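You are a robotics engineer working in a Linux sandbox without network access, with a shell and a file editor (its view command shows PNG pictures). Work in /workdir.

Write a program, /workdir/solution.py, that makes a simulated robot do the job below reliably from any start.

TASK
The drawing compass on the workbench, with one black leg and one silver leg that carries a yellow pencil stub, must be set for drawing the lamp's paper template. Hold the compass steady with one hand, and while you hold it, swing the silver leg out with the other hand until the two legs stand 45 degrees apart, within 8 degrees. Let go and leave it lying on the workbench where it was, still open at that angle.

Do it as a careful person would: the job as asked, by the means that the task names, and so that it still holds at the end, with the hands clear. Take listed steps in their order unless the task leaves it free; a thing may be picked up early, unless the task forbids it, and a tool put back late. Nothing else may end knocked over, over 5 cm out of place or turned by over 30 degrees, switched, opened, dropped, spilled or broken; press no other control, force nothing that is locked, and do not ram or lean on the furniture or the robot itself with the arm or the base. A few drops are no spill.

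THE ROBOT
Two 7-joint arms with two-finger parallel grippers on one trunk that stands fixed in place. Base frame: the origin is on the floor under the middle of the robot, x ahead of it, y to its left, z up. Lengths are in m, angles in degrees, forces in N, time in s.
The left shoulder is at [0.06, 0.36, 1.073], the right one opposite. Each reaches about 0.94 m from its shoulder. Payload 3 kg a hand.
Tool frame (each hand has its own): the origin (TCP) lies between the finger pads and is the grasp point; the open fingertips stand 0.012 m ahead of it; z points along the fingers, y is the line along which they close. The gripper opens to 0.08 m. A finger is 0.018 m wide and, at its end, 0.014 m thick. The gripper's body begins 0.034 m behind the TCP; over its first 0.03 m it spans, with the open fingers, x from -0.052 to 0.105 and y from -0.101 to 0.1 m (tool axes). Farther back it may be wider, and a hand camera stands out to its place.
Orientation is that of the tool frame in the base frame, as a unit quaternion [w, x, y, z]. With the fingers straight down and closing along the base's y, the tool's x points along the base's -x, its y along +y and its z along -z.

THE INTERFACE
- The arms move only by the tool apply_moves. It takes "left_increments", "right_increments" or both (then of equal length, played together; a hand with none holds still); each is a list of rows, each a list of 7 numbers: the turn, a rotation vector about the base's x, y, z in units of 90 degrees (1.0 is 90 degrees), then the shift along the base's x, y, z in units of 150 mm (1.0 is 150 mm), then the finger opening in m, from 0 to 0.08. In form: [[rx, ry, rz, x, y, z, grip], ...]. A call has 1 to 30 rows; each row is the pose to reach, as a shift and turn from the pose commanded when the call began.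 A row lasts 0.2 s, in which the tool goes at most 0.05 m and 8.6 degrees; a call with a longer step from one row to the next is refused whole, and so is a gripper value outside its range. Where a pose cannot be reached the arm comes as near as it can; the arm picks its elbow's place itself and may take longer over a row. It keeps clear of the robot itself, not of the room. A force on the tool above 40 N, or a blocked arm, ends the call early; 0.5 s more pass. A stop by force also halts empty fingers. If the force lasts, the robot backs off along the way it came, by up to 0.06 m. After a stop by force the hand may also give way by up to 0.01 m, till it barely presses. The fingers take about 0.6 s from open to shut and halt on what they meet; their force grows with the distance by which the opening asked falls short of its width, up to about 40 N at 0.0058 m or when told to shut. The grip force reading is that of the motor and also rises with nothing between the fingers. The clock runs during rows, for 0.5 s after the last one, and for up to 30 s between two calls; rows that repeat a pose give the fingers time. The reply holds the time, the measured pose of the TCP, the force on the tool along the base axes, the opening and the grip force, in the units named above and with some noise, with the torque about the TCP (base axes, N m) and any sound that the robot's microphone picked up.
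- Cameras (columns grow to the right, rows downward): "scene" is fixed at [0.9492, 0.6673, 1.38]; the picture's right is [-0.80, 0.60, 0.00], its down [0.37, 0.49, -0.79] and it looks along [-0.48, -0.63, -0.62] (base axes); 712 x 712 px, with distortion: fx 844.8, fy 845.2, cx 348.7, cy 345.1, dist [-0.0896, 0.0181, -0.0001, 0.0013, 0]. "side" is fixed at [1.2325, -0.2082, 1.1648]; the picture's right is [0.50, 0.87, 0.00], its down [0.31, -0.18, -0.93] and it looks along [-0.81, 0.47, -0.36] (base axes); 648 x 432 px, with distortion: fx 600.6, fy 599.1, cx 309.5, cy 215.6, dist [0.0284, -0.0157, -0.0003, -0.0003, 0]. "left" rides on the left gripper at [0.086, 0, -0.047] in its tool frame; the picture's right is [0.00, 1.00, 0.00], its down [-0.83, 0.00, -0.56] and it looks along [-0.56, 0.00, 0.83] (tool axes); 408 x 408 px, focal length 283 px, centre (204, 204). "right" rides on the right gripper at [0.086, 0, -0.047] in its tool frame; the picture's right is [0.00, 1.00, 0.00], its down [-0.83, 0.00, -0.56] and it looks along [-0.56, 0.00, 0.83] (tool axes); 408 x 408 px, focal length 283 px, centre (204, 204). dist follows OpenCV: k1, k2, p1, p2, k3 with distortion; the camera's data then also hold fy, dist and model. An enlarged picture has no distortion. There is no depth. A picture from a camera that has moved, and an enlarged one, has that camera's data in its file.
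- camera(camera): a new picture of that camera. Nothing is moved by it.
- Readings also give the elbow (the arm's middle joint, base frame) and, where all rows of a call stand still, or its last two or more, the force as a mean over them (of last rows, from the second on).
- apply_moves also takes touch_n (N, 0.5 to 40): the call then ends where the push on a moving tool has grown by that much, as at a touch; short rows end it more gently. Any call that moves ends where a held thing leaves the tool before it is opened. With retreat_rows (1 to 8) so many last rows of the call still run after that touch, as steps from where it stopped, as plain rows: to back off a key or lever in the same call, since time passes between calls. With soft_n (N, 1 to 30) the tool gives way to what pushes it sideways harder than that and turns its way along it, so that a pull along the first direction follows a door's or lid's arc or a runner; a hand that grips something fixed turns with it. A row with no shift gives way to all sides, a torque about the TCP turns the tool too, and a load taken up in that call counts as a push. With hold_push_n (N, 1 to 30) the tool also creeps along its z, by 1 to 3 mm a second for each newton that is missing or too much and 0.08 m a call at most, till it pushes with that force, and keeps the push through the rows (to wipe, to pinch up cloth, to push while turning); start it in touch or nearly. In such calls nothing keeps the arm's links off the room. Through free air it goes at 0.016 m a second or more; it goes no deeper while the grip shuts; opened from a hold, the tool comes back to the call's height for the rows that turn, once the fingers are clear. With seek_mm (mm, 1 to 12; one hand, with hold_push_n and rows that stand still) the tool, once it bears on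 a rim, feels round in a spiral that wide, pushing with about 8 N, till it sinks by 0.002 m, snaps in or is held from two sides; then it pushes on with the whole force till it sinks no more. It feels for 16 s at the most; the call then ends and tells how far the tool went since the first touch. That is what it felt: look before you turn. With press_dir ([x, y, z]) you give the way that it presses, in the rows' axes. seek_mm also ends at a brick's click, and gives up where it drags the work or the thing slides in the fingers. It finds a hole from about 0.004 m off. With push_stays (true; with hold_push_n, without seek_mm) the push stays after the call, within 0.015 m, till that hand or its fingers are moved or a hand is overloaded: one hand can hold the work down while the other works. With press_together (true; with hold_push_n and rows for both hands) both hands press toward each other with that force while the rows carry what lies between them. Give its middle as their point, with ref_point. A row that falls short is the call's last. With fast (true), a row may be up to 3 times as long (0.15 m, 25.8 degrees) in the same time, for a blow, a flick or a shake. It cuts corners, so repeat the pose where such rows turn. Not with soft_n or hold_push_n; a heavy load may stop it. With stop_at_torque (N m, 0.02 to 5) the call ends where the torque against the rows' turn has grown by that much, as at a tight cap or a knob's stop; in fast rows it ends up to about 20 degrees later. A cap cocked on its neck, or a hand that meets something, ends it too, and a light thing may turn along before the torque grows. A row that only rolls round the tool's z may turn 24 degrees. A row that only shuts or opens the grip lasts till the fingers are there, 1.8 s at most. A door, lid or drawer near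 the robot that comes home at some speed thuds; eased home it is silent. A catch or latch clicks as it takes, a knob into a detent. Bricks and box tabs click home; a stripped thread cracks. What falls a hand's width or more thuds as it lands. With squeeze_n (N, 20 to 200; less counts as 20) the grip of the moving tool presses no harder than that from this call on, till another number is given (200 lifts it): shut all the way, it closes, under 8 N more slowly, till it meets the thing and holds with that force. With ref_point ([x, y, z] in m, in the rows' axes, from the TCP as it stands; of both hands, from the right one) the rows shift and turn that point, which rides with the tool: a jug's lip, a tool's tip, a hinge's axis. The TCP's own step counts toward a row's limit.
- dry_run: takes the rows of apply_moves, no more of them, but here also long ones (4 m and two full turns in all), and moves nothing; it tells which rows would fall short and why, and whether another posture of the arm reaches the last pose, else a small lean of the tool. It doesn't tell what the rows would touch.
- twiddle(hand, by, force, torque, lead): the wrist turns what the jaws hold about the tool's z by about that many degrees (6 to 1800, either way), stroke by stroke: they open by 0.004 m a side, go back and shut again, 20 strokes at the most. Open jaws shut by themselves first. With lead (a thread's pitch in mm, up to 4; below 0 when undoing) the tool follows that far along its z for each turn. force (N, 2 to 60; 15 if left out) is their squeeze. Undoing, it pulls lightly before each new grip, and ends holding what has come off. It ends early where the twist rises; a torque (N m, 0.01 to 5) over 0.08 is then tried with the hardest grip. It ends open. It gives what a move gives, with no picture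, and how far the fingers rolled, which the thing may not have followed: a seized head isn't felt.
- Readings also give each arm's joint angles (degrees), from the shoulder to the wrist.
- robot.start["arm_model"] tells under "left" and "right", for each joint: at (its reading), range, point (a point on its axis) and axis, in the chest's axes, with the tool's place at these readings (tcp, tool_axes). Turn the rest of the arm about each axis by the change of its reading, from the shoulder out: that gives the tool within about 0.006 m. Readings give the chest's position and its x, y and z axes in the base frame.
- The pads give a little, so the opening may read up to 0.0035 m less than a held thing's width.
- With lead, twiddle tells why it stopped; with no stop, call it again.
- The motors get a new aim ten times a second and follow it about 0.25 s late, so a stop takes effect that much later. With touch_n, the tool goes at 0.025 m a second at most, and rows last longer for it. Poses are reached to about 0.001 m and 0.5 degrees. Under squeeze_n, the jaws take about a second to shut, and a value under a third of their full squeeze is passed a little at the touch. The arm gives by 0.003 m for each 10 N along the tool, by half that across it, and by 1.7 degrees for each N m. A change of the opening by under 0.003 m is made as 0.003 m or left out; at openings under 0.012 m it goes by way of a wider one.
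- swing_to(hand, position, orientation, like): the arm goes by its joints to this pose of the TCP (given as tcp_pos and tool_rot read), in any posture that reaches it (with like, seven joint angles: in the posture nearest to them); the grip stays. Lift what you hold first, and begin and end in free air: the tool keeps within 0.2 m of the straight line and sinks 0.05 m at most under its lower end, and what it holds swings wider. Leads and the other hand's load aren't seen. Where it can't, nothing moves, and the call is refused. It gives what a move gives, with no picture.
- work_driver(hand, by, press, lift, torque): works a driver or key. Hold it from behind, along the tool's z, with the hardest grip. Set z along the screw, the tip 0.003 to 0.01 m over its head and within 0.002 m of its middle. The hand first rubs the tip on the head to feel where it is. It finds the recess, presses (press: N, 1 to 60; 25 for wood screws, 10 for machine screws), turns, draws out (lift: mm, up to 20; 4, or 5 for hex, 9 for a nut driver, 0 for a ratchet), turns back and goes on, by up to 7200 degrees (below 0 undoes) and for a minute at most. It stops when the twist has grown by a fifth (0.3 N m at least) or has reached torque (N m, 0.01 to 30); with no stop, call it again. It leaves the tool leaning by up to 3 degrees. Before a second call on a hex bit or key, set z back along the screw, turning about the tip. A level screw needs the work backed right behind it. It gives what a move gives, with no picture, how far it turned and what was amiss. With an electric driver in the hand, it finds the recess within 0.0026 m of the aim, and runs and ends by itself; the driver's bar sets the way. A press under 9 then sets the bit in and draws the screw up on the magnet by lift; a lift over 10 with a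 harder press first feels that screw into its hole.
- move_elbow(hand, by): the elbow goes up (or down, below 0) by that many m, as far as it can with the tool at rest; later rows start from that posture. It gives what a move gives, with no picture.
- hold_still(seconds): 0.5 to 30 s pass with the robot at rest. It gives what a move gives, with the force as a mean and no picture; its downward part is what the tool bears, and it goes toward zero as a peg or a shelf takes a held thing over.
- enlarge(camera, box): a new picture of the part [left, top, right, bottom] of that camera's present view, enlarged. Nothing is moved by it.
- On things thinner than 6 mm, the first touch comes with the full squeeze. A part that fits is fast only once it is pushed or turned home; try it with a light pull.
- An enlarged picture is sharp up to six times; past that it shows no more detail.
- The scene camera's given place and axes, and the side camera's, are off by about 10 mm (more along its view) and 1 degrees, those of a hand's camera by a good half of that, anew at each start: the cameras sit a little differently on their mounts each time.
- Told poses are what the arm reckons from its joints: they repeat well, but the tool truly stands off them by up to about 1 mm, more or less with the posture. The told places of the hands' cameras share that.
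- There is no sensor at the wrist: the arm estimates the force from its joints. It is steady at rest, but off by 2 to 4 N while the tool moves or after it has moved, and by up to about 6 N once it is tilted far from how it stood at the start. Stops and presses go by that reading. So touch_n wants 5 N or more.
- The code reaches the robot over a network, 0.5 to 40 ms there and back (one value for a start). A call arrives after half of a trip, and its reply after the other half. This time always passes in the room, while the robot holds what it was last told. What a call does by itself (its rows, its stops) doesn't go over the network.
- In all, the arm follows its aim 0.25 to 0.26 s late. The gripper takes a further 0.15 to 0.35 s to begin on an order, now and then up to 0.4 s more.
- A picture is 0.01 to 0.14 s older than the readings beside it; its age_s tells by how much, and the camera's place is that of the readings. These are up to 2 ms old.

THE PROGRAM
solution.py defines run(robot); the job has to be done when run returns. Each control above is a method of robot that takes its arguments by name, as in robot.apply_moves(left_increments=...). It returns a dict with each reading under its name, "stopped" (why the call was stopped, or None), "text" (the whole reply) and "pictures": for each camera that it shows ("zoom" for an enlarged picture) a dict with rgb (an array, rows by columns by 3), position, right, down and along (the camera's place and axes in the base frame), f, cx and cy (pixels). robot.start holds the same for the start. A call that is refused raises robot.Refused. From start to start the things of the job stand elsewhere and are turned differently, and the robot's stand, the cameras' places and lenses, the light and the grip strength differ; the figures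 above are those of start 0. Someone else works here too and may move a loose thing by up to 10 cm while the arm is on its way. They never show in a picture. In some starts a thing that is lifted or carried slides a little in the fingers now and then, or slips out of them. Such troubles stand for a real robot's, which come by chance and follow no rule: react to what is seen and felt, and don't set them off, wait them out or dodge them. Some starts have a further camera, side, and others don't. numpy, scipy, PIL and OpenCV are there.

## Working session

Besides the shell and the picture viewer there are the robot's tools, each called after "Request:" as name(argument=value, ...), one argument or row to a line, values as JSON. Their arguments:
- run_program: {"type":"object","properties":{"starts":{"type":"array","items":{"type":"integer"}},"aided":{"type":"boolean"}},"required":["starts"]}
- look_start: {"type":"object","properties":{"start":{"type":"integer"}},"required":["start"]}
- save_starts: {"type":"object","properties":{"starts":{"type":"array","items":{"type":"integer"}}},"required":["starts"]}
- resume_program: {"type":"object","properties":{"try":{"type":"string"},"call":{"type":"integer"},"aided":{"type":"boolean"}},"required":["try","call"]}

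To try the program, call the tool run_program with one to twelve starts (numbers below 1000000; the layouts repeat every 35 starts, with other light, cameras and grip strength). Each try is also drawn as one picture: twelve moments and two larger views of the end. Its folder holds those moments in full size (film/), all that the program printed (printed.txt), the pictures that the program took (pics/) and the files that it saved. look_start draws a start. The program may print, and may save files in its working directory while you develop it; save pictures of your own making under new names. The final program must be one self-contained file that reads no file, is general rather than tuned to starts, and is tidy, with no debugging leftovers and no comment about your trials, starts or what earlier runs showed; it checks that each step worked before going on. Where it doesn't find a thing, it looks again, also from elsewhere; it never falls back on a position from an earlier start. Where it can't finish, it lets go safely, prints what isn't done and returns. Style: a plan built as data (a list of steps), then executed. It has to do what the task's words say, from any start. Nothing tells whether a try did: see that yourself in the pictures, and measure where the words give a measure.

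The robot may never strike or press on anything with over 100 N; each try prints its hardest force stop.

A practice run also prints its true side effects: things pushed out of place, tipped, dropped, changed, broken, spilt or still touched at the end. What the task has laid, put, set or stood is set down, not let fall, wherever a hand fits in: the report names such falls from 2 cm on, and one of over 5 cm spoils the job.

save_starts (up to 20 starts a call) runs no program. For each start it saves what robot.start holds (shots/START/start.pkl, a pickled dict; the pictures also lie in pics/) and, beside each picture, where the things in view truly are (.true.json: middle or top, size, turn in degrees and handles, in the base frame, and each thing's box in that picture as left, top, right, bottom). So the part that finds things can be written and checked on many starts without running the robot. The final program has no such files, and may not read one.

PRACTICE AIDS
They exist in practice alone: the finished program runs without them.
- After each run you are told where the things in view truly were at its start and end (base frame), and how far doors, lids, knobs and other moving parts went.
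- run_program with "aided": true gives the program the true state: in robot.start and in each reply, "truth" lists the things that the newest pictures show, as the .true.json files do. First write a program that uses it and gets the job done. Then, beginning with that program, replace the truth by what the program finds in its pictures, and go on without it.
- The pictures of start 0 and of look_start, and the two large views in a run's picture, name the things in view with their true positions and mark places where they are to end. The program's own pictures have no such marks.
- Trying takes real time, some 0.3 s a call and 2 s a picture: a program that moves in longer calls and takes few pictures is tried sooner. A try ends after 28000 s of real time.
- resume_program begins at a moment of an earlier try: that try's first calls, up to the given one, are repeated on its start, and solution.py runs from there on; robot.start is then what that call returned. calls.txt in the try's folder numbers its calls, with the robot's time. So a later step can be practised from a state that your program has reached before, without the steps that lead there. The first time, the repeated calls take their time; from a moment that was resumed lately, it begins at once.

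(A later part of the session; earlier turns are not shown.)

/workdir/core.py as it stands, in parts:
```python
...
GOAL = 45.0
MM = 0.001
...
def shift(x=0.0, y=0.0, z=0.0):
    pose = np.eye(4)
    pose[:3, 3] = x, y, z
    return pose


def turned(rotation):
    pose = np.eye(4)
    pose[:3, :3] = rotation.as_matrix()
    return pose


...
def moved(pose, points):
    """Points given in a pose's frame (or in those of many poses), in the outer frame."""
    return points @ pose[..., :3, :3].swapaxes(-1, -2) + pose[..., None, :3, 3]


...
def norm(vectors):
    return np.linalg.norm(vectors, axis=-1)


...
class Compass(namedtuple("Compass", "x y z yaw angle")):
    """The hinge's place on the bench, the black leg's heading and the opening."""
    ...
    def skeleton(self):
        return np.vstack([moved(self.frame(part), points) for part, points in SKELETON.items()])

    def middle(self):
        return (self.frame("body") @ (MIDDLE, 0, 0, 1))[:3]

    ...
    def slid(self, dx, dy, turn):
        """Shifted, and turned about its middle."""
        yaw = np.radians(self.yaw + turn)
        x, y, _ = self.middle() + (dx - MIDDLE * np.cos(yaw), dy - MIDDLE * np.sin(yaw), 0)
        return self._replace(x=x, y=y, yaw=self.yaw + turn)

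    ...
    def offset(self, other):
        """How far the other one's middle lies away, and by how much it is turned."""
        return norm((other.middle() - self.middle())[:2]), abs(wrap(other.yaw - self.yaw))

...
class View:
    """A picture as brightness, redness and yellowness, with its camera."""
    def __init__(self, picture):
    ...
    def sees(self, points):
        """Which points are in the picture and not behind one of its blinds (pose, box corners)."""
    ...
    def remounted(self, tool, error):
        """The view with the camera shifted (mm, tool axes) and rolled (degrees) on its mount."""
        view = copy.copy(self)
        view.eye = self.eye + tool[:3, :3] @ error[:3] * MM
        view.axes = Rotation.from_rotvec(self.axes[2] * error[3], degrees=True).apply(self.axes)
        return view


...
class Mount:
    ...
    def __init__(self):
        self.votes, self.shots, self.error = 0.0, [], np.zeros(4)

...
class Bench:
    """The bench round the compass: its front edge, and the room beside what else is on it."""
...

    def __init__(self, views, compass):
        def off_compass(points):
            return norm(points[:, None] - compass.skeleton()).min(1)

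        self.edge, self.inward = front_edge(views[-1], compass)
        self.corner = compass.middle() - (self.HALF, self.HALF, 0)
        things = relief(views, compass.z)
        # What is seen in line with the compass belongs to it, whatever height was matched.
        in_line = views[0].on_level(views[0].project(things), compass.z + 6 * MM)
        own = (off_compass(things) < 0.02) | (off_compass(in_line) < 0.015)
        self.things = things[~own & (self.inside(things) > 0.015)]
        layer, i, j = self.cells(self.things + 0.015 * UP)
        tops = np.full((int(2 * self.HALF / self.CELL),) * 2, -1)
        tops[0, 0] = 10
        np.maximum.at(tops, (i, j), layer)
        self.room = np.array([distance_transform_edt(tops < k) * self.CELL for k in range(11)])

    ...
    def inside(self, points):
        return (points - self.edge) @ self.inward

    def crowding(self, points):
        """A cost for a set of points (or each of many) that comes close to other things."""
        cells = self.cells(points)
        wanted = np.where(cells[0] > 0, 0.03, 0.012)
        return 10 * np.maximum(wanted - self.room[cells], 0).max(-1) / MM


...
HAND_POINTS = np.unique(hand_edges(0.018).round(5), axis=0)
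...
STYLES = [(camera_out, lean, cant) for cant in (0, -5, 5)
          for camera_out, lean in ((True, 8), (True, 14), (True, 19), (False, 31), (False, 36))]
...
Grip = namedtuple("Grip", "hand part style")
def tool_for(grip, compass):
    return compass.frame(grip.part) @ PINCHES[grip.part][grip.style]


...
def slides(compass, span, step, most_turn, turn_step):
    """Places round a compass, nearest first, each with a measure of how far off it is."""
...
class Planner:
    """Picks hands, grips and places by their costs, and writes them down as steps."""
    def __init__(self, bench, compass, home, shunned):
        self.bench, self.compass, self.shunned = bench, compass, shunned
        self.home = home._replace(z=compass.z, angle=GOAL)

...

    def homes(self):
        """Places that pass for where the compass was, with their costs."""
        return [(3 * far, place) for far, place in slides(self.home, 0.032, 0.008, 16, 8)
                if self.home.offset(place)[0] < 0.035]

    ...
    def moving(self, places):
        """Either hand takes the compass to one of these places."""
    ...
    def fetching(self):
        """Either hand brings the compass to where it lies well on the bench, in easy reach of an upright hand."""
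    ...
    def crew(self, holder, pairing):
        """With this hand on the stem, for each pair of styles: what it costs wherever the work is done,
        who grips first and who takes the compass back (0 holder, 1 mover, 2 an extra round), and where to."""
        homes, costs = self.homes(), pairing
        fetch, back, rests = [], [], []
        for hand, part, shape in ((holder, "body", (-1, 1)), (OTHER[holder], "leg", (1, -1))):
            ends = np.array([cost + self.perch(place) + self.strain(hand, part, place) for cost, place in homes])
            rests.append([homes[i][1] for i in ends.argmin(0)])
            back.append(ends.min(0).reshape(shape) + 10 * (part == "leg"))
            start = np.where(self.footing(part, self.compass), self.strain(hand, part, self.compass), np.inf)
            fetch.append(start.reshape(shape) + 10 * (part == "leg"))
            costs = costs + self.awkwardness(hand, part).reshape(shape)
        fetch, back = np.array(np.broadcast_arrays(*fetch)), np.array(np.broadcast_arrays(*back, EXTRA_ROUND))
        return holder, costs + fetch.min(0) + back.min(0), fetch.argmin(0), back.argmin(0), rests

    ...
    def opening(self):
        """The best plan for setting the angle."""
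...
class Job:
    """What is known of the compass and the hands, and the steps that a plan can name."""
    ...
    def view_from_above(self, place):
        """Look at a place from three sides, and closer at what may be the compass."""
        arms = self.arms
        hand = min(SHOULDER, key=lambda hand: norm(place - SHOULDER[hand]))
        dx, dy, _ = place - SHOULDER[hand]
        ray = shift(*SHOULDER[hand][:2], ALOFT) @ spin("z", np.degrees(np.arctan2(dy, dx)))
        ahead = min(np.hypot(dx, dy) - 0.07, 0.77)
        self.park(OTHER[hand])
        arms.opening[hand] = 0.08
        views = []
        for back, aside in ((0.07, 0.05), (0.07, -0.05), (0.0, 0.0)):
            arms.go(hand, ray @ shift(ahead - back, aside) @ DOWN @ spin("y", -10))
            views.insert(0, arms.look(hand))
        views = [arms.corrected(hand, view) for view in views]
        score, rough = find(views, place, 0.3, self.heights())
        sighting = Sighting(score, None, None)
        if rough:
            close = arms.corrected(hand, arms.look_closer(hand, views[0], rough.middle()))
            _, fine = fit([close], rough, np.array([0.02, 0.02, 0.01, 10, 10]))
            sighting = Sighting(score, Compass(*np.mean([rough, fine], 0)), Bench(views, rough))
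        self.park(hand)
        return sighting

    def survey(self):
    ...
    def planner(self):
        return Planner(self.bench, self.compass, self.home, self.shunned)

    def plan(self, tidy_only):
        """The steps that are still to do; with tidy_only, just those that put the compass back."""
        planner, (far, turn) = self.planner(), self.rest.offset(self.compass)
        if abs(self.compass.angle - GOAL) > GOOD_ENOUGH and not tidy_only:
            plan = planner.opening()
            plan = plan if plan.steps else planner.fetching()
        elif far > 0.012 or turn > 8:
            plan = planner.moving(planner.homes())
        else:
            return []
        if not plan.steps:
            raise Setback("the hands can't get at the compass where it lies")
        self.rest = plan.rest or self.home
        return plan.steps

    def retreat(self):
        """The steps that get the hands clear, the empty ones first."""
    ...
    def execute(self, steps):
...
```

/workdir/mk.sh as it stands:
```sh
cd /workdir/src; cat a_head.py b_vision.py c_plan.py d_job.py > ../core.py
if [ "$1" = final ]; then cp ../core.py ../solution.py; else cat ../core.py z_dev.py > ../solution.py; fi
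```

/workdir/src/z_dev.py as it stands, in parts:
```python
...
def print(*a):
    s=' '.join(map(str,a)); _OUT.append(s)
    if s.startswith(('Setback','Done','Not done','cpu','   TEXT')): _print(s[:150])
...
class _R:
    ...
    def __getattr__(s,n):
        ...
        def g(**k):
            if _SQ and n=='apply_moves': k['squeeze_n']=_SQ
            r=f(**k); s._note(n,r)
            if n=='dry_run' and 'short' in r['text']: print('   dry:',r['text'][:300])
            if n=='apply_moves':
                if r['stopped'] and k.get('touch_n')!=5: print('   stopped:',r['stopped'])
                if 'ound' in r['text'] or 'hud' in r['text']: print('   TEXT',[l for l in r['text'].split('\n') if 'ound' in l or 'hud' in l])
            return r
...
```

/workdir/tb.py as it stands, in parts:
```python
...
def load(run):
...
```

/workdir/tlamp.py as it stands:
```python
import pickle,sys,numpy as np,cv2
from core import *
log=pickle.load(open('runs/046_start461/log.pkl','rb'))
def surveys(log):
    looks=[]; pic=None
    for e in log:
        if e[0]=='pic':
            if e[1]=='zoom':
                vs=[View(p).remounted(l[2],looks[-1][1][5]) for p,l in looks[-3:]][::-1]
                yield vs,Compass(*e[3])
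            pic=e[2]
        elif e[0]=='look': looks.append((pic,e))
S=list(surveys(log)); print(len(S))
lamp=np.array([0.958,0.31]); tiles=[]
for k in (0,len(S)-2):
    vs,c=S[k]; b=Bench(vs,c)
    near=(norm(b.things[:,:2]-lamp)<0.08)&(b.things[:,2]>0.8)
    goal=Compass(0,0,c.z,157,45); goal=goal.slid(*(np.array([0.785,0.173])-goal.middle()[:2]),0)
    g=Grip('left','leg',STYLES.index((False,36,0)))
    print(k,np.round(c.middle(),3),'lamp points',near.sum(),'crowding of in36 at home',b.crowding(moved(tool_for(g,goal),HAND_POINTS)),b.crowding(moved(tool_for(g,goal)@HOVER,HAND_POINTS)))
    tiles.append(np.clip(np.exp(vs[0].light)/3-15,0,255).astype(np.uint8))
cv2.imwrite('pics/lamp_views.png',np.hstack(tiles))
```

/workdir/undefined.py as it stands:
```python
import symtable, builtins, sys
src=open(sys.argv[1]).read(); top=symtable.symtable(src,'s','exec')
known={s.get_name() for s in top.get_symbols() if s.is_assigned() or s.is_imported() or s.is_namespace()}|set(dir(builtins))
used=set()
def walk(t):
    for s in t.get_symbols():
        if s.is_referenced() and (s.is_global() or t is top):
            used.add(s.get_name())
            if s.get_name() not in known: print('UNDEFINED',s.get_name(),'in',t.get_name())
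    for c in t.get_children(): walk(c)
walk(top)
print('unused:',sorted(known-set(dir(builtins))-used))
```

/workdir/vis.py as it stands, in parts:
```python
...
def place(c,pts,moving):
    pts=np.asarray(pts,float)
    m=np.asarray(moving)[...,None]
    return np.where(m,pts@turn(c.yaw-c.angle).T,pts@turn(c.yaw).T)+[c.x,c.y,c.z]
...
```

```bash
cd /workdir && sh mk.sh final && ls runs/047_start461 runs/047_start461/pics; cat shots/6/*.json 2>/dev/null | head -5; ls shots/6 shots/6/pics 2>/dev/null
```

```text
runs/047_start461:
calls.txt
film
film.png
pics
printed.txt
solution.py

runs/047_start461/pics:
561_scene.json
561_scene.png
shots/6:
pics
start.pkl

shots/6/pics:
000_left.json
000_left.png
000_left.true.json
000_right.json
000_right.png
000_right.true.json
000_scene.json
000_scene.png
000_scene.true.json
000_side.json
000_side.png
000_side.true.json
```

View /workdir/runs/047_start461/film.png

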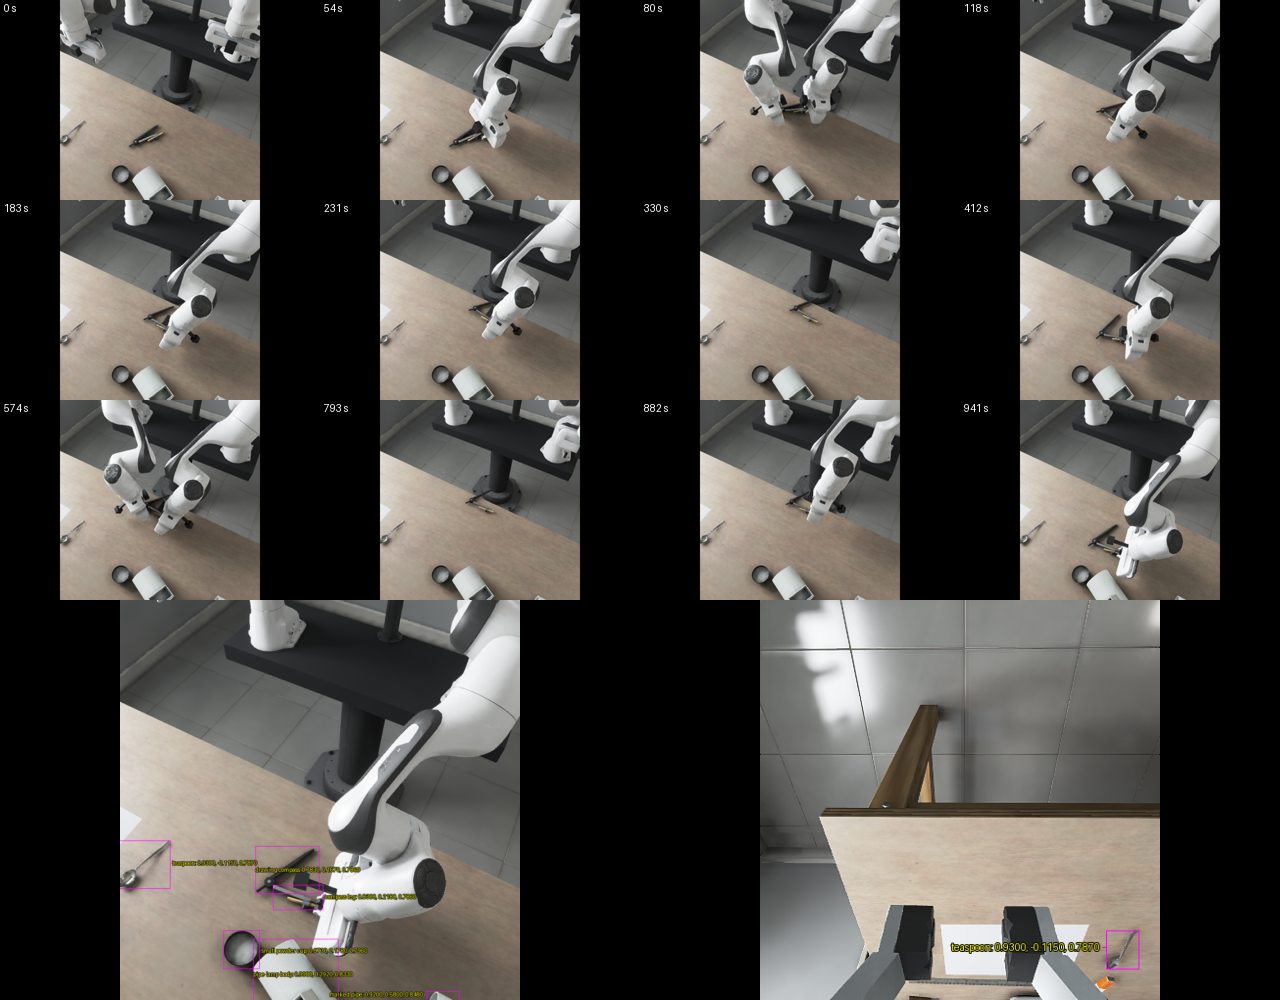

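```bash
cd /workdir && cat >> tlamp.py <<'E'
print()
tool=shift(0.8235,0.2663,0.7967)@turned(Rotation.from_quat([0.752,-0.585,0.241,0.185]))
for k in (0,len(S)-2):
    vs,c=S[k]; b=Bench(vs,c)
    print(k,'true end pose crowding',b.crowding(moved(tool,HAND_POINTS)))
    for ang in (45,59):
        goal=Compass(0,0,c.z,157,ang); goal=goal.slid(*(np.array([0.785,0.173])-goal.middle()[:2]),0)
        print('  angle',ang,[ (STYLES[s][:2],round(float(b.crowding(moved(tool_for(Grip('left','leg',s),goal),HAND_POINTS))))) for s in range(5)])
E
python3 tlamp.py; python3 - <<'E'
import json
for t in json.load(open('/workdir/shots/6/pics/000_scene.true.json')): print(t) if isinstance(t,dict) else print(t)
E
```

```text
12
0 [0.784 0.172 0.78 ] lamp points 1743 crowding of in36 at home 8.452405257734947 0.0
10 [0.58  0.133 0.78 ] lamp points 299 crowding of in36 at home 0.0 0.0

0 true end pose crowding 199.99999999999994
  angle 45 [((True, 8), 250), ((True, 14), 188), ((True, 19), 120), ((False, 31), 8), ((False, 36), 8)]
  angle 59 [((True, 8), 300), ((True, 14), 300), ((True, 19), 300), ((False, 31), 300), ((False, 36), 300)]
10 true end pose crowding 188.19660112501052
  angle 45 [((True, 8), 229), ((True, 14), 150), ((True, 19), 100), ((False, 31), 17), ((False, 36), 0)]
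  angle 59 [((True, 8), 300), ((True, 14), 300), ((True, 19), 300), ((False, 31), 250), ((False, 36), 229)]
time_s
things
```

```bash
cd /workdir && cp -r src src_047 && cp core.py core_old.py && python3 - <<'E'
import re
def sub(path, old, new):
    s = open(path).read(); assert s.count(old) == 1, (path, old, s.count(old)); open(path, 'w').write(s.replace(old, new))

sub('src/c_plan.py', "self.home = home._replace(z=compass.z, angle=GOAL)", "self.home = home._replace(z=compass.z)")
sub('src/c_plan.py', '''    def homes(self):
        """Places that pass for where the compass was, with their costs."""
        return [(3 * far, place) for far, place in slides(self.home, 0.032, 0.008, 16, 8)
''', '''    def homes(self, angle):
        """Places that pass for where the compass was, with their costs; it lies open at this angle in them."""
        return [(3 * far, place._replace(angle=angle)) for far, place in slides(self.home, 0.032, 0.008, 16, 8)
''')
sub('src/c_plan.py', "homes, costs = self.homes(), pairing", "homes, costs = self.homes(GOAL), pairing")
sub('src/d_job.py', "planner.moving(planner.homes())", "planner.moving(planner.homes(self.compass.angle))")

sub('src/b_vision.py', "    def __init__(self, views, compass):\n        def off_compass",
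    "    def __init__(self, views, compass, earlier):\n        def off_compass")
sub('src/b_vision.py', '''        self.things = things[~own & (self.inside(things) > 0.015)]
''', '''        self.things = things[~own & (self.inside(things) > 0.015)]
        if earlier:
            seen_anew = np.all([view.sees(earlier.things) for view in views], 0)
            self.things = np.vstack([self.things, earlier.things[~seen_anew]])
''')
sub('src/b_vision.py', '''        """A cost for a set of points (or each of many) that comes close to other things."""
        cells = self.cells(points)
        wanted = np.where(cells[0] > 0, 0.03, 0.012)
        return 10 * np.maximum(wanted - self.room[cells], 0).max(-1) / MM
''', '''        """A cost for a set of points (or each of many) that comes close to other things, steep near a touch."""
        cells = self.cells(points)
        wanted = np.where(cells[0] > 0, 0.03, 0.012)
        missing = np.maximum(wanted - self.room[cells], 0).max(-1) / MM
        return 10 * missing + 100 * np.maximum(missing - 15, 0)
''')
sub('src/d_job.py', "Bench(views, rough))", "Bench(views, rough, self.bench))")
E
sh mk.sh final; python3 undefined.py solution.py; ls -d runs/04[0-5]_start6[4-7]* | head -50
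cat > tcmp.py <<'E'
import pickle,sys,glob,numpy as np
import core as N, core_old as O
def surveys(M,log):
    looks=[]; pic=None
    for e in log:
        if e[0]=='pic':
            if e[1]=='zoom':
                yield [M.View(p).remounted(l[2],looks[-1][1][5]) for p,l in looks[-3:]][::-1],M.Compass(*e[3])
            pic=e[2]
        elif e[0]=='look': looks.append((pic,e))
def g(M,x):
    if isinstance(x,M.Grip): return f"{x.hand[0]}:{x.part}:{x.style}"
    if isinstance(x,M.Compass): return '(%.3f %.3f %.0f)'%(*x.middle()[:2],x.yaw)
    return str(x)
for d in sorted(glob.glob(sys.argv[1]))[int(sys.argv[2])::2]:
    log=pickle.load(open(d+'/log.pkl','rb')); out=[]
    for M in (O,N):
        vs,c=next(surveys(M,log)); b=M.Bench(vs,c) if M is O else M.Bench(vs,c,None)
        P=M.Planner(b,c,c,[]); p=P.opening(); p=p if p.steps else P.fetching()
        out.append((round(float(p.cost)),[(s[0],*(g(M,x) for x in s[1:])) for s in p.steps]))
    print(d,out[0][0],out[1][0],'same' if out[0][1]==out[1][1] else f'DIFF\n   {out[0][1]}\n   {out[1][1]}',flush=True)
E
```

```text
unused: ['_', 'pinch', 'run']
runs/041_start640
runs/041_start641
runs/041_start642
runs/041_start643
runs/041_start644
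runs/041_start645
runs/041_start646
runs/041_start647
runs/041_start648
runs/041_start649
runs/041_start650
runs/041_start651
runs/042_start652
runs/042_start653
runs/042_start654
runs/042_start655
runs/042_start656
runs/042_start657
runs/042_start658
runs/042_start659
runs/042_start660
runs/042_start661
runs/042_start662
runs/042_start663
runs/043_start664
runs/043_start665
runs/043_start666
runs/043_start667
runs/043_start668
runs/043_start669
runs/043_start670
runs/043_start671
runs/043_start672
runs/043_start673
runs/043_start674
runs/044_start642
runs/044_start653
runs/045_start642
runs/045_start653
```

```bash
cd /workdir && export OMP_NUM_THREADS=1 && (python3 tcmp.py 'runs/04[1-3]_start6*' 0 > cmp0.txt 2>&1 & python3 tcmp.py 'runs/04[1-3]_start6*' 1 > cmp1.txt 2>&1; wait); cat cmp0.txt cmp1.txt | cut -c1-330
cat > tlamp2.py <<'E'
import pickle,numpy as np
from core import *
log=pickle.load(open('runs/046_start461/log.pkl','rb'))
def surveys(log):
    looks=[]; pic=None
    for e in log:
        if e[0]=='pic':
            if e[1]=='zoom':
                yield [View(p).remounted(l[2],looks[-1][1][5]) for p,l in looks[-3:]][::-1],Compass(*e[3])
            pic=e[2]
        elif e[0]=='look': looks.append((pic,e))
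S=list(surveys(log)); b=None; lamp=np.array([0.958,0.31])
for vs,c in S[:-1]:
    b=Bench(vs,c,b); print(len(b.things),((norm(b.things[:,:2]-lamp)<0.08)&(b.things[:,2]>0.8)).sum(),end=' | ')
P=Planner(b,c,S[0][1],[Grip('left','leg',1)]); p=P.moving(P.homes(c.angle)); print('\n',p.cost,p.steps)
grip=p.steps[0][1]; print('crowding at end',b.crowding(moved(tool_for(grip,p.rest),HAND_POINTS)),b.crowding(p.rest.skeleton()),P.home.offset(p.rest))
E
python3 tlamp2.py
```

```text
runs/041_start640 301 301 same
runs/041_start642 217 217 same
runs/041_start644 254 254 same
runs/041_start646 308 308 same
runs/041_start648 308 308 same
runs/041_start650 318 318 same
runs/042_start652 42 42 same
runs/042_start654 226 226 same
runs/042_start656 222 222 same
runs/042_start658 282 282 same
runs/042_start660 199 199 same
runs/042_start662 218 218 same
runs/043_start664 304 304 same
runs/043_start666 400 400 same
runs/043_start668 295 295 same
runs/043_start670 122 122 same
runs/043_start672 283 283 same
runs/043_start674 278 278 same
runs/041_start641 333 333 same
runs/041_start643 228 228 same
runs/041_start645 42 42 same
runs/041_start647 260 260 same
runs/041_start649 192 192 same
runs/041_start651 234 234 same
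runs/042_start653 243 243 same
runs/042_start655 327 327 same
runs/042_start657 240 240 same
runs/042_start659 43 43 same
runs/042_start661 305 305 same
runs/042_start663 207 207 same
runs/043_start665 374 374 same
runs/043_start667 42 42 same
runs/043_start669 129 129 same
runs/043_start671 381 381 same
runs/043_start673 132 132 same
12090 1743 | 11873 1761 | 9945 601 | 9838 631 | 12683 1616 | 10748 1332 | 9798 1141 | 10729 1184 | 10847 1173 | 10642 1108 | 10480 1018 | 
 68.42999999999999 [('take', Grip(hand='left', part='leg', style=2)), ('slide', Compass(x=np.float64(0.8347101268567273), y=np.float64(0.1658463819318325), z=0.78, yaw=np.float64(173.0), angle=58.9), Grip(hand='left', part='leg', style=2)), ('leave', 'left')]
crowding at end 0.0 0.0 (np.float64(0.0), np.float64(16.0))
```

```bash
cd /workdir && cat core.py > solution.py && cat >> solution.py <<'E'


def run(robot):
    class Wrapped:
        def __getattr__(self, name):
            return getattr(robot, name)
    wrapped = Wrapped()
    wrapped.start = dict(robot.start, pictures={k: robot.camera(camera=k)["pictures"][k] for k in ("left", "right", "scene")})
    job = Job(wrapped)
    home = Compass(0, 0, 0.78, 157, 12)
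    job.home = job.rest = home.slid(*(np.array([0.784, 0.172]) - home.middle()[:2]), 0)
    job.touched = True
    job.shunned = [Grip("left", "leg", 1)]
    job.execute([("calibrate", "left"), ("calibrate", "right")])
    for _ in range(3):
        try:
            job.survey()
            steps = job.plan(tidy_only=True)
            print([(s[0], *[str(x)[:120] for x in s[1:]]) for s in steps])
            if not steps:
                break
            job.execute(steps)
        except Setback as trouble:
            print(trouble)
            job.execute(job.retreat())
E
```

```text
(no output)
```

Request:
resume_program(
  try="046_start461",
  call=488,
)

```text
start 461: the program ran to its end; ended at 980 s after 40 calls; force stops 0; side effects: none; picture: runs/048_start461/film.png
truly, at the start (base frame, m): drawing compass middle [0.784, 0.172, 0.786], turned 157.0 degrees; compass leg middle [0.78, 0.2, 0.786], turned to 12.0 degrees (shut 0.0, open 75.0); teaspoon middle [0.93, -0.115, 0.787], turned -8.0 degrees; paper sheet middle [0.955, -0.35, 0.78], its own corners [[0.847, -0.203, 0.78], [0.853, -0.5, 0.78], [1.063, -0.497, 0.78], [1.057, -0.2, 0.78]], 100% lying open
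truly, at the end (base frame, m): drawing compass middle [0.783, 0.163, 0.786], turned 179.0 degrees; compass leg middle [0.808, 0.228, 0.786], turned to 58.9 degrees (shut 0.0, open 75.0)
truly, parts that move: compass leg turns from 0 (shut) to 75 (open) degrees: 12 at the start, 12 to 58.9 on the way, 58.9 at the end
[('take', "Grip(hand='left', part='leg', style=2)"), ('slide', 'Compass(x=np.float64(0.8351161268095281), y=np.float64(0.16572372881463487), z=np.float64(0.7790077922692186), yaw=np.in', "Grip(hand='left', part='leg', style=2)"), ('leave', 'left')]
[]
```

```bash
cd /workdir && sh mk.sh final && python3 undefined.py solution.py && awk 'length>120' solution.py | wc -l && grep -nE "open\(|pickle|truth|imwrite|import " solution.py && md5sum solution.py
```

```text
unused: ['_', 'pinch', 'run']
0
12:import copy
13:import itertools
14:from collections import namedtuple
16:import cv2
17:import numpy as np
18:from scipy.ndimage import distance_transform_edt, map_coordinates
19:from scipy.spatial.transform import Rotation
9c982c481c55bac79d00155525a7b70e  solution.py
```

Request:
run_program(
  starts=[700,701,702,703,704,705,706,707,708,709,710,711],
)

```text
start 700: the program ran to its end; ended at 142 s after 72 calls; force stops 0; side effects: none; picture: runs/049_start700/film.png
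truly, at the start (base frame, m): drawing compass middle [0.766, 0.197, 0.786], turned -155.0 degrees; compass leg middle [0.743, 0.213, 0.786], turned to 12.0 degrees (shut 0.0, open 75.0); teaspoon middle [0.98, -0.065, 0.787], turned -8.0 degrees
truly, at the end (base frame, m): drawing compass middle [0.767, 0.201, 0.786], turned -155.0 degrees; compass leg middle [0.751, 0.257, 0.786], turned to 45.9 degrees (shut 0.0, open 75.0)
truly, parts that move: compass leg turns from 0 (shut) to 75 (open) degrees: 12 at the start, 12 to 45.9 on the way, 45.9 at the end
Done: the compass lies in its place, open at 46 degrees of the 45 wanted.

start 701: the program ran to its end; ended at 136 s after 71 calls; force stops 0; side effects: none; picture: runs/049_start701/film.png
truly, at the start (base frame, m): drawing compass middle [0.833, 0.11, 0.786], turned -62.0 degrees; compass leg middle [0.819, 0.086, 0.786], turned to 12.0 degrees (shut 0.0, open 75.0)
truly, at the end (base frame, m): drawing compass middle [0.836, 0.109, 0.786], turned -60.0 degrees; compass leg middle [0.78, 0.09, 0.786], turned to 46.9 degrees (shut 0.0, open 75.0)
truly, parts that move: compass leg turns from 0 (shut) to 75 (open) degrees: 12 at the start, 12 to 46.9 on the way, 46.9 at the end
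Done: the compass lies in its place, open at 47 degrees of the 45 wanted.

start 702: the program ran to its end; ended at 120 s after 64 calls; force stops 0; side effects: none; picture: runs/049_start702/film.png
truly, at the start (base frame, m): drawing compass middle [0.696, -0.003, 0.786], turned -73.0 degrees; compass leg middle [0.677, -0.025, 0.786], turned to 12.0 degrees (shut 0.0, open 75.0); pencil middle [0.8, -0.535, 0.784], turned 4.0 degrees; paper sheet middle [0.955, -0.35, 0.78], its own corners [[0.847, -0.203, 0.78], [0.853, -0.5, 0.78], [1.063, -0.497, 0.78], [1.057, -0.2, 0.78]], 100% lying open; teaspoon middle [0.93, -0.115, 0.787], turned -8.0 degrees
truly, at the end (base frame, m): drawing compass middle [0.697, -0.008, 0.786], turned -73.0 degrees; compass leg middle [0.639, -0.015, 0.786], turned to 46.4 degrees (shut 0.0, open 75.0)
truly, parts that move: compass leg turns from 0 (shut) to 75 (open) degrees: 12 at the start, 12 to 46.4 on the way, 46.4 at the end
Done: the compass lies in its place, open at 46 degrees of the 45 wanted.

start 703: the program ran to its end; ended at 203 s after 97 calls; force stops 0; side effects: none; picture: runs/049_start703/film.png
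truly, at the start (base frame, m): drawing compass middle [0.855, -0.02, 0.786], turned -103.0 degrees; compass leg middle [0.828, -0.029, 0.784], turned to 12.0 degrees (shut 0.0, open 75.0)
truly, at the end (base frame, m): drawing compass middle [0.878, -0.019, 0.786], turned -102.0 degrees; compass leg middle [0.824, 0.002, 0.784], turned to 45.3 degrees (shut 0.0, open 75.0)
truly, parts that move: compass leg turns from 0 (shut) to 75 (open) degrees: 12 at the start, 12 to 45.3 on the way, 45.3 at the end
Done: the compass lies in its place, open at 45 degrees of the 45 wanted.

start 704: the program ran to its end; ended at 171 s after 91 calls; force stops 0; side effects: none; picture: runs/049_start704/film.png
truly, at the start (base frame, m): drawing compass middle [0.858, 0.051, 0.786], turned -84.0 degrees; compass leg middle [0.836, 0.033, 0.786], turned to 12.0 degrees (shut 0.0, open 75.0)
truly, at the end (base frame, m): drawing compass middle [0.86, 0.046, 0.786], turned -85.0 degrees; compass leg middle [0.804, 0.05, 0.786], turned to 43.8 degrees (shut 0.0, open 75.0)
truly, parts that move: compass leg turns from 0 (shut) to 75 (open) degrees: 12 at the start, 11.6 to 43.8 on the way, 43.8 at the end
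Done: the compass lies in its place, open at 44 degrees of the 45 wanted.

start 705: the program ran to its end; ended at 117 s after 66 calls; force stops 0; side effects: none; picture: runs/049_start705/film.png
truly, at the start (base frame, m): drawing compass middle [0.678, 0.147, 0.786], turned -52.0 degrees; compass leg middle [0.668, 0.121, 0.786], turned to 12.0 degrees (shut 0.0, open 75.0)
truly, at the end (base frame, m): drawing compass middle [0.688, 0.145, 0.786], turned -51.0 degrees; compass leg middle [0.635, 0.118, 0.786], turned to 47.6 degrees (shut 0.0, open 75.0)
truly, parts that move: compass leg turns from 0 (shut) to 75 (open) degrees: 12 at the start, 11.9 to 47.6 on the way, 47.6 at the end
Done: the compass lies in its place, open at 49 degrees of the 45 wanted.

start 706: the program ran to its end; ended at 139 s after 72 calls; force stops 0; side effects: none; picture: runs/049_start706/film.png
truly, at the start (base frame, m): drawing compass middle [0.784, 0.172, 0.786], turned 157.0 degrees; compass leg middle [0.78, 0.2, 0.786], turned to 12.0 degrees (shut 0.0, open 75.0)
truly, at the end (base frame, m): drawing compass middle [0.787, 0.173, 0.786], turned 167.0 degrees; compass leg middle [0.811, 0.227, 0.786], turned to 46.8 degrees (shut 0.0, open 75.0)
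truly, parts that move: compass leg turns from 0 (shut) to 75 (open) degrees: 12 at the start, 12 to 46.8 on the way, 46.8 at the end
Done: the compass lies in its place, open at 47 degrees of the 45 wanted.

start 707: the program ran to its end; ended at 143 s after 74 calls; force stops 0; side effects: none; picture: runs/049_start707/film.png
truly, at the start (base frame, m): drawing compass middle [0.702, 0.253, 0.786], turned -173.0 degrees; compass leg middle [0.684, 0.275, 0.786], turned to 12.0 degrees (shut 0.0, open 75.0)
truly, at the end (base frame, m): drawing compass middle [0.699, 0.256, 0.786], turned -175.0 degrees; compass leg middle [0.703, 0.313, 0.786], turned to 45.0 degrees (shut 0.0, open 75.0)
truly, parts that move: compass leg turns from 0 (shut) to 75 (open) degrees: 12 at the start, 12 to 45 on the way, 45 at the end
Done: the compass lies in its place, open at 45 degrees of the 45 wanted.

start 708: the program ran to its end; ended at 179 s after 91 calls; force stops 0; side effects: none; picture: runs/049_start708/film.png
truly, at the start (base frame, m): drawing compass middle [0.82, -0.017, 0.786], turned 99.0 degrees; compass leg middle [0.842, 0.001, 0.786], turned to 12.0 degrees (shut 0.0, open 75.0); pipe lamp body middle [1.008, 0.31, 0.836], turned -114.0 degrees; pencil middle [0.86, -0.535, 0.784], turned 4.0 degrees; small powder cup middle [1.023, 0.178, 0.796], turned -90.0 degrees
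truly, at the end (base frame, m): drawing compass middle [0.816, -0.014, 0.786], turned 91.0 degrees; compass leg middle [0.87, -0.02, 0.786], turned to 41.8 degrees (shut 0.0, open 75.0)
truly, parts that move: compass leg turns from 0 (shut) to 75 (open) degrees: 12 at the start, 11.6 to 41.8 on the way, 41.8 at the end; kitchen scale tare button slides from 0 (shut) to 2 (open) mm: -0 at the start, -0 to -0 on the way, -0 at the end
Done: the compass lies in its place, open at 42 degrees of the 45 wanted.

start 709: the program ran to its end; ended at 134 s after 68 calls; force stops 0; side effects: none; picture: runs/049_start709/film.png
truly, at the start (base frame, m): drawing compass middle [0.872, 0.078, 0.786], turned -39.0 degrees; compass leg middle [0.869, 0.049, 0.786], turned to 12.0 degrees (shut 0.0, open 75.0)
truly, at the end (base frame, m): drawing compass middle [0.88, 0.077, 0.786], turned -38.0 degrees; compass leg middle [0.841, 0.038, 0.786], turned to 42.9 degrees (shut 0.0, open 75.0)
truly, parts that move: compass leg turns from 0 (shut) to 75 (open) degrees: 12 at the start, 12 to 42.9 on the way, 42.9 at the end
Done: the compass lies in its place, open at 44 degrees of the 45 wanted.

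start 710: the program ran to its end; ended at 130 s after 70 calls; force stops 0; side effects: none; picture: runs/049_start710/film.png
truly, at the start (base frame, m): drawing compass middle [0.701, 0.287, 0.786], turned 7.0 degrees; compass leg middle [0.719, 0.265, 0.786], turned to 12.0 degrees (shut 0.0, open 75.0); teaspoon middle [0.93, -0.115, 0.787], turned -8.0 degrees
truly, at the end (base frame, m): drawing compass middle [0.706, 0.289, 0.786], turned 7.0 degrees; compass leg middle [0.702, 0.23, 0.786], turned to 46.2 degrees (shut 0.0, open 75.0)
truly, parts that move: compass leg turns from 0 (shut) to 75 (open) degrees: 12 at the start, 11.9 to 46.2 on the way, 46.2 at the end
Done: the compass lies in its place, open at 46 degrees of the 45 wanted.

start 711: the program ran to its end; ended at 137 s after 70 calls; force stops 1, the hardest at 40 N; side effects: none; picture: runs/049_start711/film.png
truly, at the start (base frame, m): drawing compass middle [0.773, 0.11, 0.786], turned -171.0 degrees; compass leg middle [0.755, 0.131, 0.786], turned to 12.0 degrees (shut 0.0, open 75.0); teaspoon middle [0.98, -0.115, 0.787], turned -8.0 degrees; paper sheet middle [1.005, -0.35, 0.78], its own corners [[0.897, -0.204, 0.78], [0.903, -0.5, 0.78], [1.112, -0.497, 0.78], [1.107, -0.2, 0.78]], 100% lying open
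truly, at the end (base frame, m): drawing compass middle [0.777, 0.113, 0.786], turned -172.0 degrees; compass leg middle [0.777, 0.169, 0.786], turned to 43.9 degrees (shut 0.0, open 75.0)
truly, parts that move: compass leg turns from 0 (shut) to 75 (open) degrees: 12 at the start, 12 to 43.9 on the way, 43.9 at the end
Done: the compass lies in its place, open at 44 degrees of the 45 wanted.
```

```bash
cd /workdir && cat runs/049_start711/calls.txt | cut -c1-160; ls runs/049_start711 runs/049_start711/pics; cat runs/049_start711/printed.txt
```

```text
1 2.4 s apply_moves
2 4.5 s apply_moves
3 4.5 s camera
4 7.9 s apply_moves
5 10.0 s apply_moves
6 10.0 s camera
7 10.2 s camera
8 19.6 s apply_moves
9 19.6 s camera
10 21.4 s apply_moves
11 21.4 s camera
12 23.0 s apply_moves
13 23.0 s camera
14 31.2 s enlarge
15 37.0 s apply_moves
16 37.9 s dry_run
17 41.9 s apply_moves
18 41.9 s camera
19 44.8 s apply_moves
20 47.4 s apply_moves
21 48.3 s apply_moves
22 49.7 s apply_moves
23 50.7 s apply_moves
24 52.6 s apply_moves
25 52.6 s dry_run
26 59.1 s apply_moves
27 60.6 s apply_moves
28 60.9 s dry_run
29 67.0 s apply_moves
30 67.0 s camera
31 69.8 s apply_moves
32 72.7 s apply_moves
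33 73.6 s apply_moves
34 75.0 s apply_moves
35 76.0 s apply_moves
36 77.9 s apply_moves
37 79.4 s apply_moves
38 81.2 s apply_moves
39 82.9 s apply_moves
40 82.9 s dry_run
41 84.4 s apply_moves
42 84.4 s dry_run
43 86.5 s apply_moves
44 86.5 s dry_run
45 88.7 s apply_moves
46 88.7 s dry_run
47 90.8 s apply_moves
48 90.8 s dry_run
49 92.9 s apply_moves
50 92.9 s dry_run
51 95.0 s apply_moves
52 97.8 s apply_moves
53 99.9 s apply_moves
54 100.1 s dry_run
55 106.2 s apply_moves
56 106.2 s dry_run
57 112.7 s apply_moves
58 114.5 s apply_moves
59 116.4 s apply_moves
60 118.7 s apply_moves
61 118.8 s dry_run
62 122.8 s apply_moves
63 125.9 s apply_moves
64 125.9 s camera
65 127.7 s apply_moves
66 127.7 s camera
67 129.4 s apply_moves
68 129.4 s camera
69 131.1 s enlarge
70 136.9 s apply_moves
runs/049_start711:
calls.txt
film
film.png
pics
printed.txt
solution.py

runs/049_start711/pics:
000_left.json
000_left.png
000_right.json
000_right.png
000_scene.json
000_scene.png
000_side.json
000_side.png
003_left.json
003_left.png
007_right.json
007_right.png
008_scene.json
008_scene.png
011_left.json
011_left.png
013_left.json
013_left.png
015_left.json
015_left.png
016_zoom.json
016_zoom.png
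022_left.json
022_left.png
038_right.json
038_right.png
082_left.json
082_left.png
084_left.json
084_left.png
086_left.json
086_left.png
087_zoom.json
087_zoom.png
Done: the compass lies in its place, open at 44 degrees of the 45 wanted.
```

View /workdir/runs/049_start711/film.png

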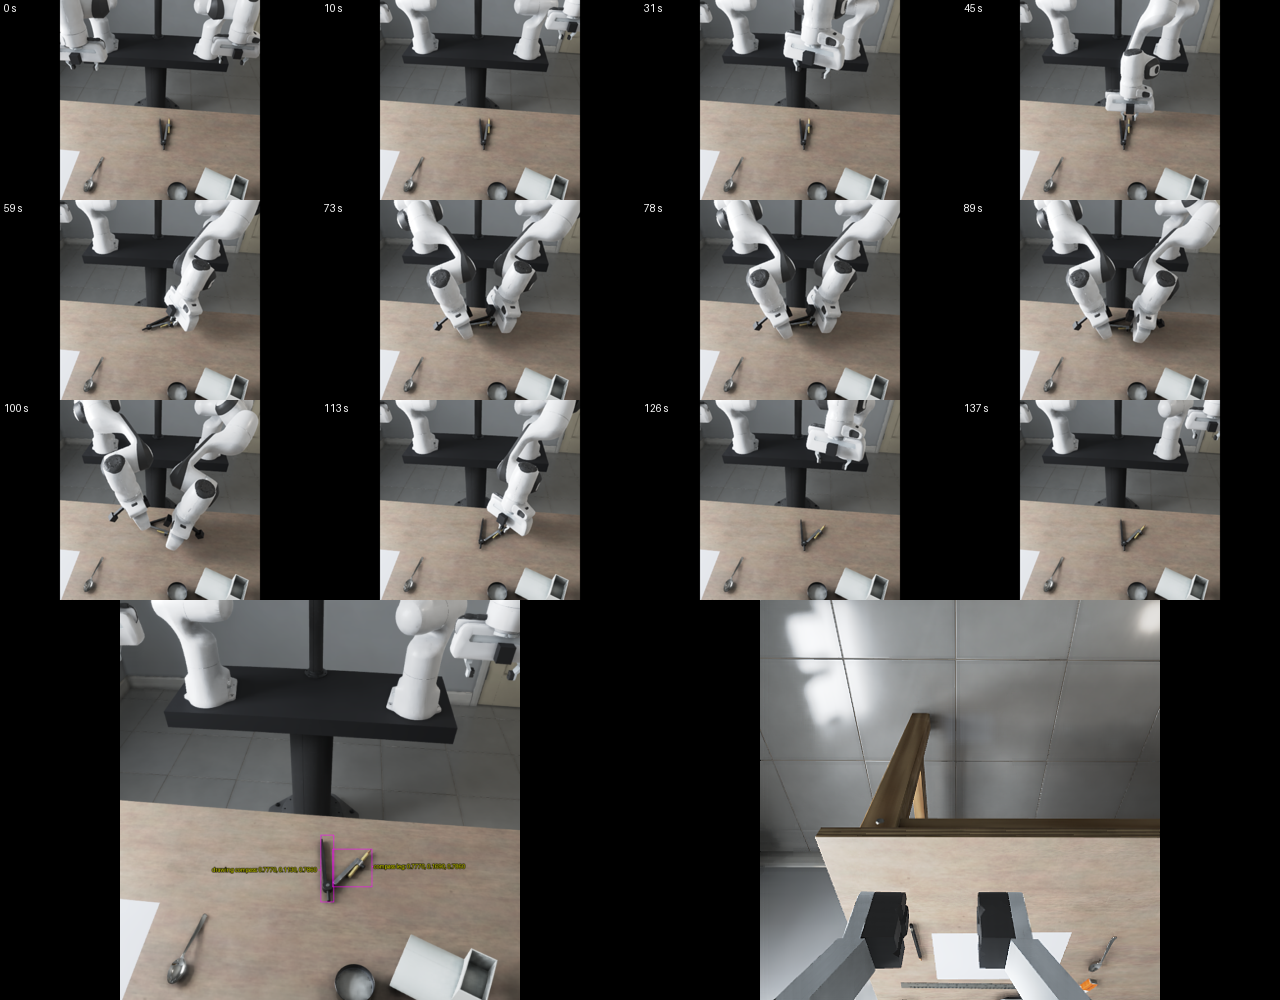

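```bash
cd /workdir && sh mk.sh && python3 - <<'E'
s=open('solution.py').read()
s=s.replace("if r['stopped'] and k.get('touch_n')!=5: print('   stopped:',r['stopped'])","if r['stopped']: print('   stopped:',r['clock'],k.get('touch_n'),r['stopped'],r['left_force'],r['right_force'])")
open('solution.py','w').write(s)
E
```

```text
(no output)
```

Request:
run_program(
  starts=[711],
  aided=true,
)

```text
start 711: the program ran to its end; ended at 136 s after 70 calls; force stops 0; side effects: none; picture: runs/050_start711/film.png
truly, at the start (base frame, m): drawing compass middle [0.773, 0.11, 0.786], turned -171.0 degrees; compass leg middle [0.755, 0.131, 0.786], turned to 12.0 degrees (shut 0.0, open 75.0); teaspoon middle [0.98, -0.115, 0.787], turned -8.0 degrees; paper sheet middle [1.005, -0.35, 0.78], its own corners [[0.897, -0.204, 0.78], [0.903, -0.5, 0.78], [1.112, -0.497, 0.78], [1.107, -0.2, 0.78]], 100% lying open
truly, at the end (base frame, m): drawing compass middle [0.777, 0.113, 0.786], turned -172.0 degrees; compass leg middle [0.776, 0.169, 0.786], turned to 43.5 degrees (shut 0.0, open 75.0)
truly, parts that move: compass leg turns from 0 (shut) to 75 (open) degrees: 12 at the start, 12 to 43.5 on the way, 43.5 at the end
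Done: the compass lies in its place, open at 43 degrees of the 45 wanted.
cpu 25
```

```bash
cd /workdir && cut -c1-230 runs/050_start711/dev.txt; paste <(cut -d' ' -f1,2,4 runs/049_start711/calls.txt) <(cut -d' ' -f2 runs/050_start711/calls.txt) | awk '{printf "%s %s %.1f %.1f\n",$1,$3,$2-a,$4-b; a=$2;b=$4}' | awk '($3-$4)^2>0.03'
cat > solution.py <<'E'
def run(robot):
    print({k: v for k, v in robot.start.items() if k in ("stopped", "text")})
E
```

```text
    find 1 0.66 [-12.4, 5.5, 19.5, -0.6, -0.9]
    find 3 0.69 [-3.2, 2.1, -0.7, -0.3, -0.1]
    fit 1 score 0.85 guess [-3.2, 2.1, -0.7, -0.3, -0.1] -> [-1.5, 1.7, 2.3, -0.3, -0.3]
survey (0.776 0.109 189 12) err [-2.3, 1.9, 0.8, -0.3, -0.2] edge 0.634 0.0 inside 0.146 things 9484 t 36.6
plan [('take', 'l:leg:out19'), ('slide', '(0.716 0.089 119 12)', 'l:leg:out19'), ('take', 'r:body:out14'), ('seat', 'r:body:out14'), ('swing', 'l:leg:out19'), ('secure', 'r:body:out14', 'l:leg:out19'), ('leave', 'right'), ('slide'
    fit 1 score 0.87 guess [-2.3, 1.9, 0.8, -0.3, -0.2] -> [-0.9, 0.1, 0.8, -0.3, -0.5]
   stopped: 47.2 5 stopped in row 11 (left hand): the force on the tool changed by as much as was asked; the commanded pose now lies on the row's line, as far along as the tool got [-0.2, 0.8, 0.9] [0.8, -0.8, 0.2]
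   stopped: 49.5 5 stopped in row 4 (left hand): the force on the tool changed by as much as was asked; the commanded pose now lies on the row's line, as far along as the tool got [0.7, -0.2, -0.1] [0.7, -0.8, 0.3]
    feel -0.6
    fit 1 score 0.88 guess [-0.9, 0.1, 0.2, -0.3, -0.5] -> [-2.1, 0.4, 0.2, -0.2, -0.3]
    shut 0.0059
  take l:leg:out19 pad=None F=0.0,1.0 t=52.3 w=0.0059,0.0241 g=37.0,0.1 Mz=0.12,-0.25 true=(0.775 0.108 -171 12) err=[-0.4, -1.8, 0.2, -0.2, -0.3]
  slide (0.716 0.089 119 12) l:leg:out19 pad=None F=1.0,1.0 t=60.4 w=0.0059,0.0241 g=36.6,0.1 Mz=-0.05,-0.14 true=(0.715 0.088 119 12) err=[0.3, -0.6, 0.2, -0.3, -0.3]
    fit 1 score 0.62 guess [0.3, -0.6, 0.2, -0.3, -0.3] -> [-1.6, 0.3, 0.2, -0.2, -0.1]
   stopped: 72.3 5 stopped in row 11 (right hand): the force on the tool changed by as much as was asked; the commanded pose now lies on the row's line, as far along as the tool got [-0.3, 1.7, -0.6] [-0.2, 0.4, 1.3]
   stopped: 74.7 5 stopped in row 5 (right hand): the force on the tool changed by as much as was asked; the commanded pose now lies on the row's line, as far along as the tool got [-0.1, 1.7, -0.4] [0.5, 0.2, 0.2]
    feel -0.0
    shut 0.0056
  take r:body:out14 pad=[-1.8, 0.2] F=2.0,0.0 t=77.5 w=0.0059,0.0056 g=37.1,36.7 Mz=-0.02,0.01 true=(0.715 0.088 119 12) err=[-1.6, 0.3, 0.2, -0.2, -0.1]
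   stopped: 80.8 8 stopped in row 6 (right hand): the force on the tool changed by as much as was asked; the commanded pose now lies on the row's line, as far along as the tool got [-0.9, 2.2, -0.5] [2.3, -0.4, -0.2]
    grope True [-2.1  4.2  0.2] [2.3, -0.4, -0.2] stopped in row 6 (right hand): the force on the tool changed by as much as was asked; the commanded pose now lies on the row's line, as far along as the tool got 0.009
    shut 0.0056
  seat r:body:out14 pad=[-1.1, -0.5] F=3.0,3.0 t=82.5 w=0.0059,0.0056 g=36.5,36.8 Mz=-0.17,-0.01 true=(0.714 0.091 118 12) err=[-1.1, -0.5, 0.2, 0.4, -0.1]
    lead 11.9 pad=[-1.3, 0.1] F=11.0,11.0 t=84.0 w=0.0059,0.0053 g=37.5,36.9 Mz=-0.26,-0.12 true=(0.717 0.087 118 12) err=[-6.0, 2.3, 0.2, 0.4, -0.1]
    lead 23.9 pad=[-1.1, 1.1] F=13.0,12.0 t=86.1 w=0.0062,0.0056 g=37.0,37.0 Mz=0.5,-0.53 true=(0.719 0.088 116 18) err=[-2.8, 12.2, 0.2, 2.4, 6.4]
    lead 31.9 pad=[-1.2, 0.5] F=14.0,12.0 t=88.2 w=0.0062,0.0056 g=36.7,37.3 Mz=0.5,-0.54 true=(0.717 0.088 116 27) err=[-2.1, 11.3, 0.2, 2.4, 5.3]
    lead 39.9 pad=[-1.3, 0.7] F=15.0,12.0 t=90.4 w=0.0059,0.0056 g=37.4,36.5 Mz=0.38,-0.47 true=(0.717 0.088 116 35) err=[-0.4, 12.0, 0.2, 2.4, 5.0]
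    lead 47.9 pad=[-0.6, 0.7] F=13.0,12.0 t=92.5 w=0.0059,0.0056 g=36.4,37.0 Mz=0.31,-0.61 true=(0.717 0.088 116 43) err=[1.4, 12.4, 0.2, 2.4, 4.5]
    lead 43.9 pad=[-1.1, 0.7] F=4.0,4.0 t=94.6 w=0.0059,0.0053 g=36.9,36.7 Mz=-0.2,-0.43 true=(0.717 0.092 117 44) err=[-0.2, 1.3, 0.2, 1.4, 0.4]
  secure r:body:out14 l:leg:out19 pad=[-1.1, 0.7] F=4.0,4.0 t=94.6 w=0.0059,0.0053 g=36.9,36.7 Mz=-0.2,-0.43 true=(0.717 0.092 117 44) err=[-0.2, 1.3, 0.2, 1.4, 0.4]
  leave right pad=None F=2.0,1.0 t=105.8 w=0.0059,0.0244 g=36.9,0.0 Mz=-0.01,-0.09 true=(0.719 0.090 118 44) err=[2.1, 3.5, 0.2, 0.4, 0.4]
  slide (0.776 0.109 189 45) l:leg:out19 pad=None F=2.0,1.0 t=114.1 w=0.0059,0.0244 g=36.7,0.0 Mz=0.06,-0.11 true=(0.777 0.114 -172 44) err=[2.0, 4.3, 0.2, 0.7, 0.4]
  leave left pad=None F=2.0,1.0 t=122.4 w=0.0238,0.0244 g=0.1,0.1 Mz=-0.11,-0.08 true=(0.777 0.114 -172 44) err=[2.0, 4.3, 0.2, 0.7, 0.4]
    find 3 0.74 [-2.0, 2.2, 1.8, -0.0, -0.2]
    fit 1 score 0.94 guess [-2.0, 2.2, 1.8, -0.0, -0.2] -> [-2.3, 2.6, 0.8, 0.0, -0.4]
survey (0.779 0.112 188 43) err [-2.1, 2.4, 0.2, -0.0, -0.3] edge 0.634 0.0 inside 0.158 things 9254 t 136.4
plan []
Done: the compass lies in its place, open at 43 degrees of the 45 wanted.
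cpu 25
2 apply_moves 2.1 2.3
7 camera 0.2 0.4
8 apply_moves 9.4 9.0
14 enlarge 8.2 7.7
15 apply_moves 5.8 5.6
31 apply_moves 2.8 3.0
32 apply_moves 2.9 2.6
```

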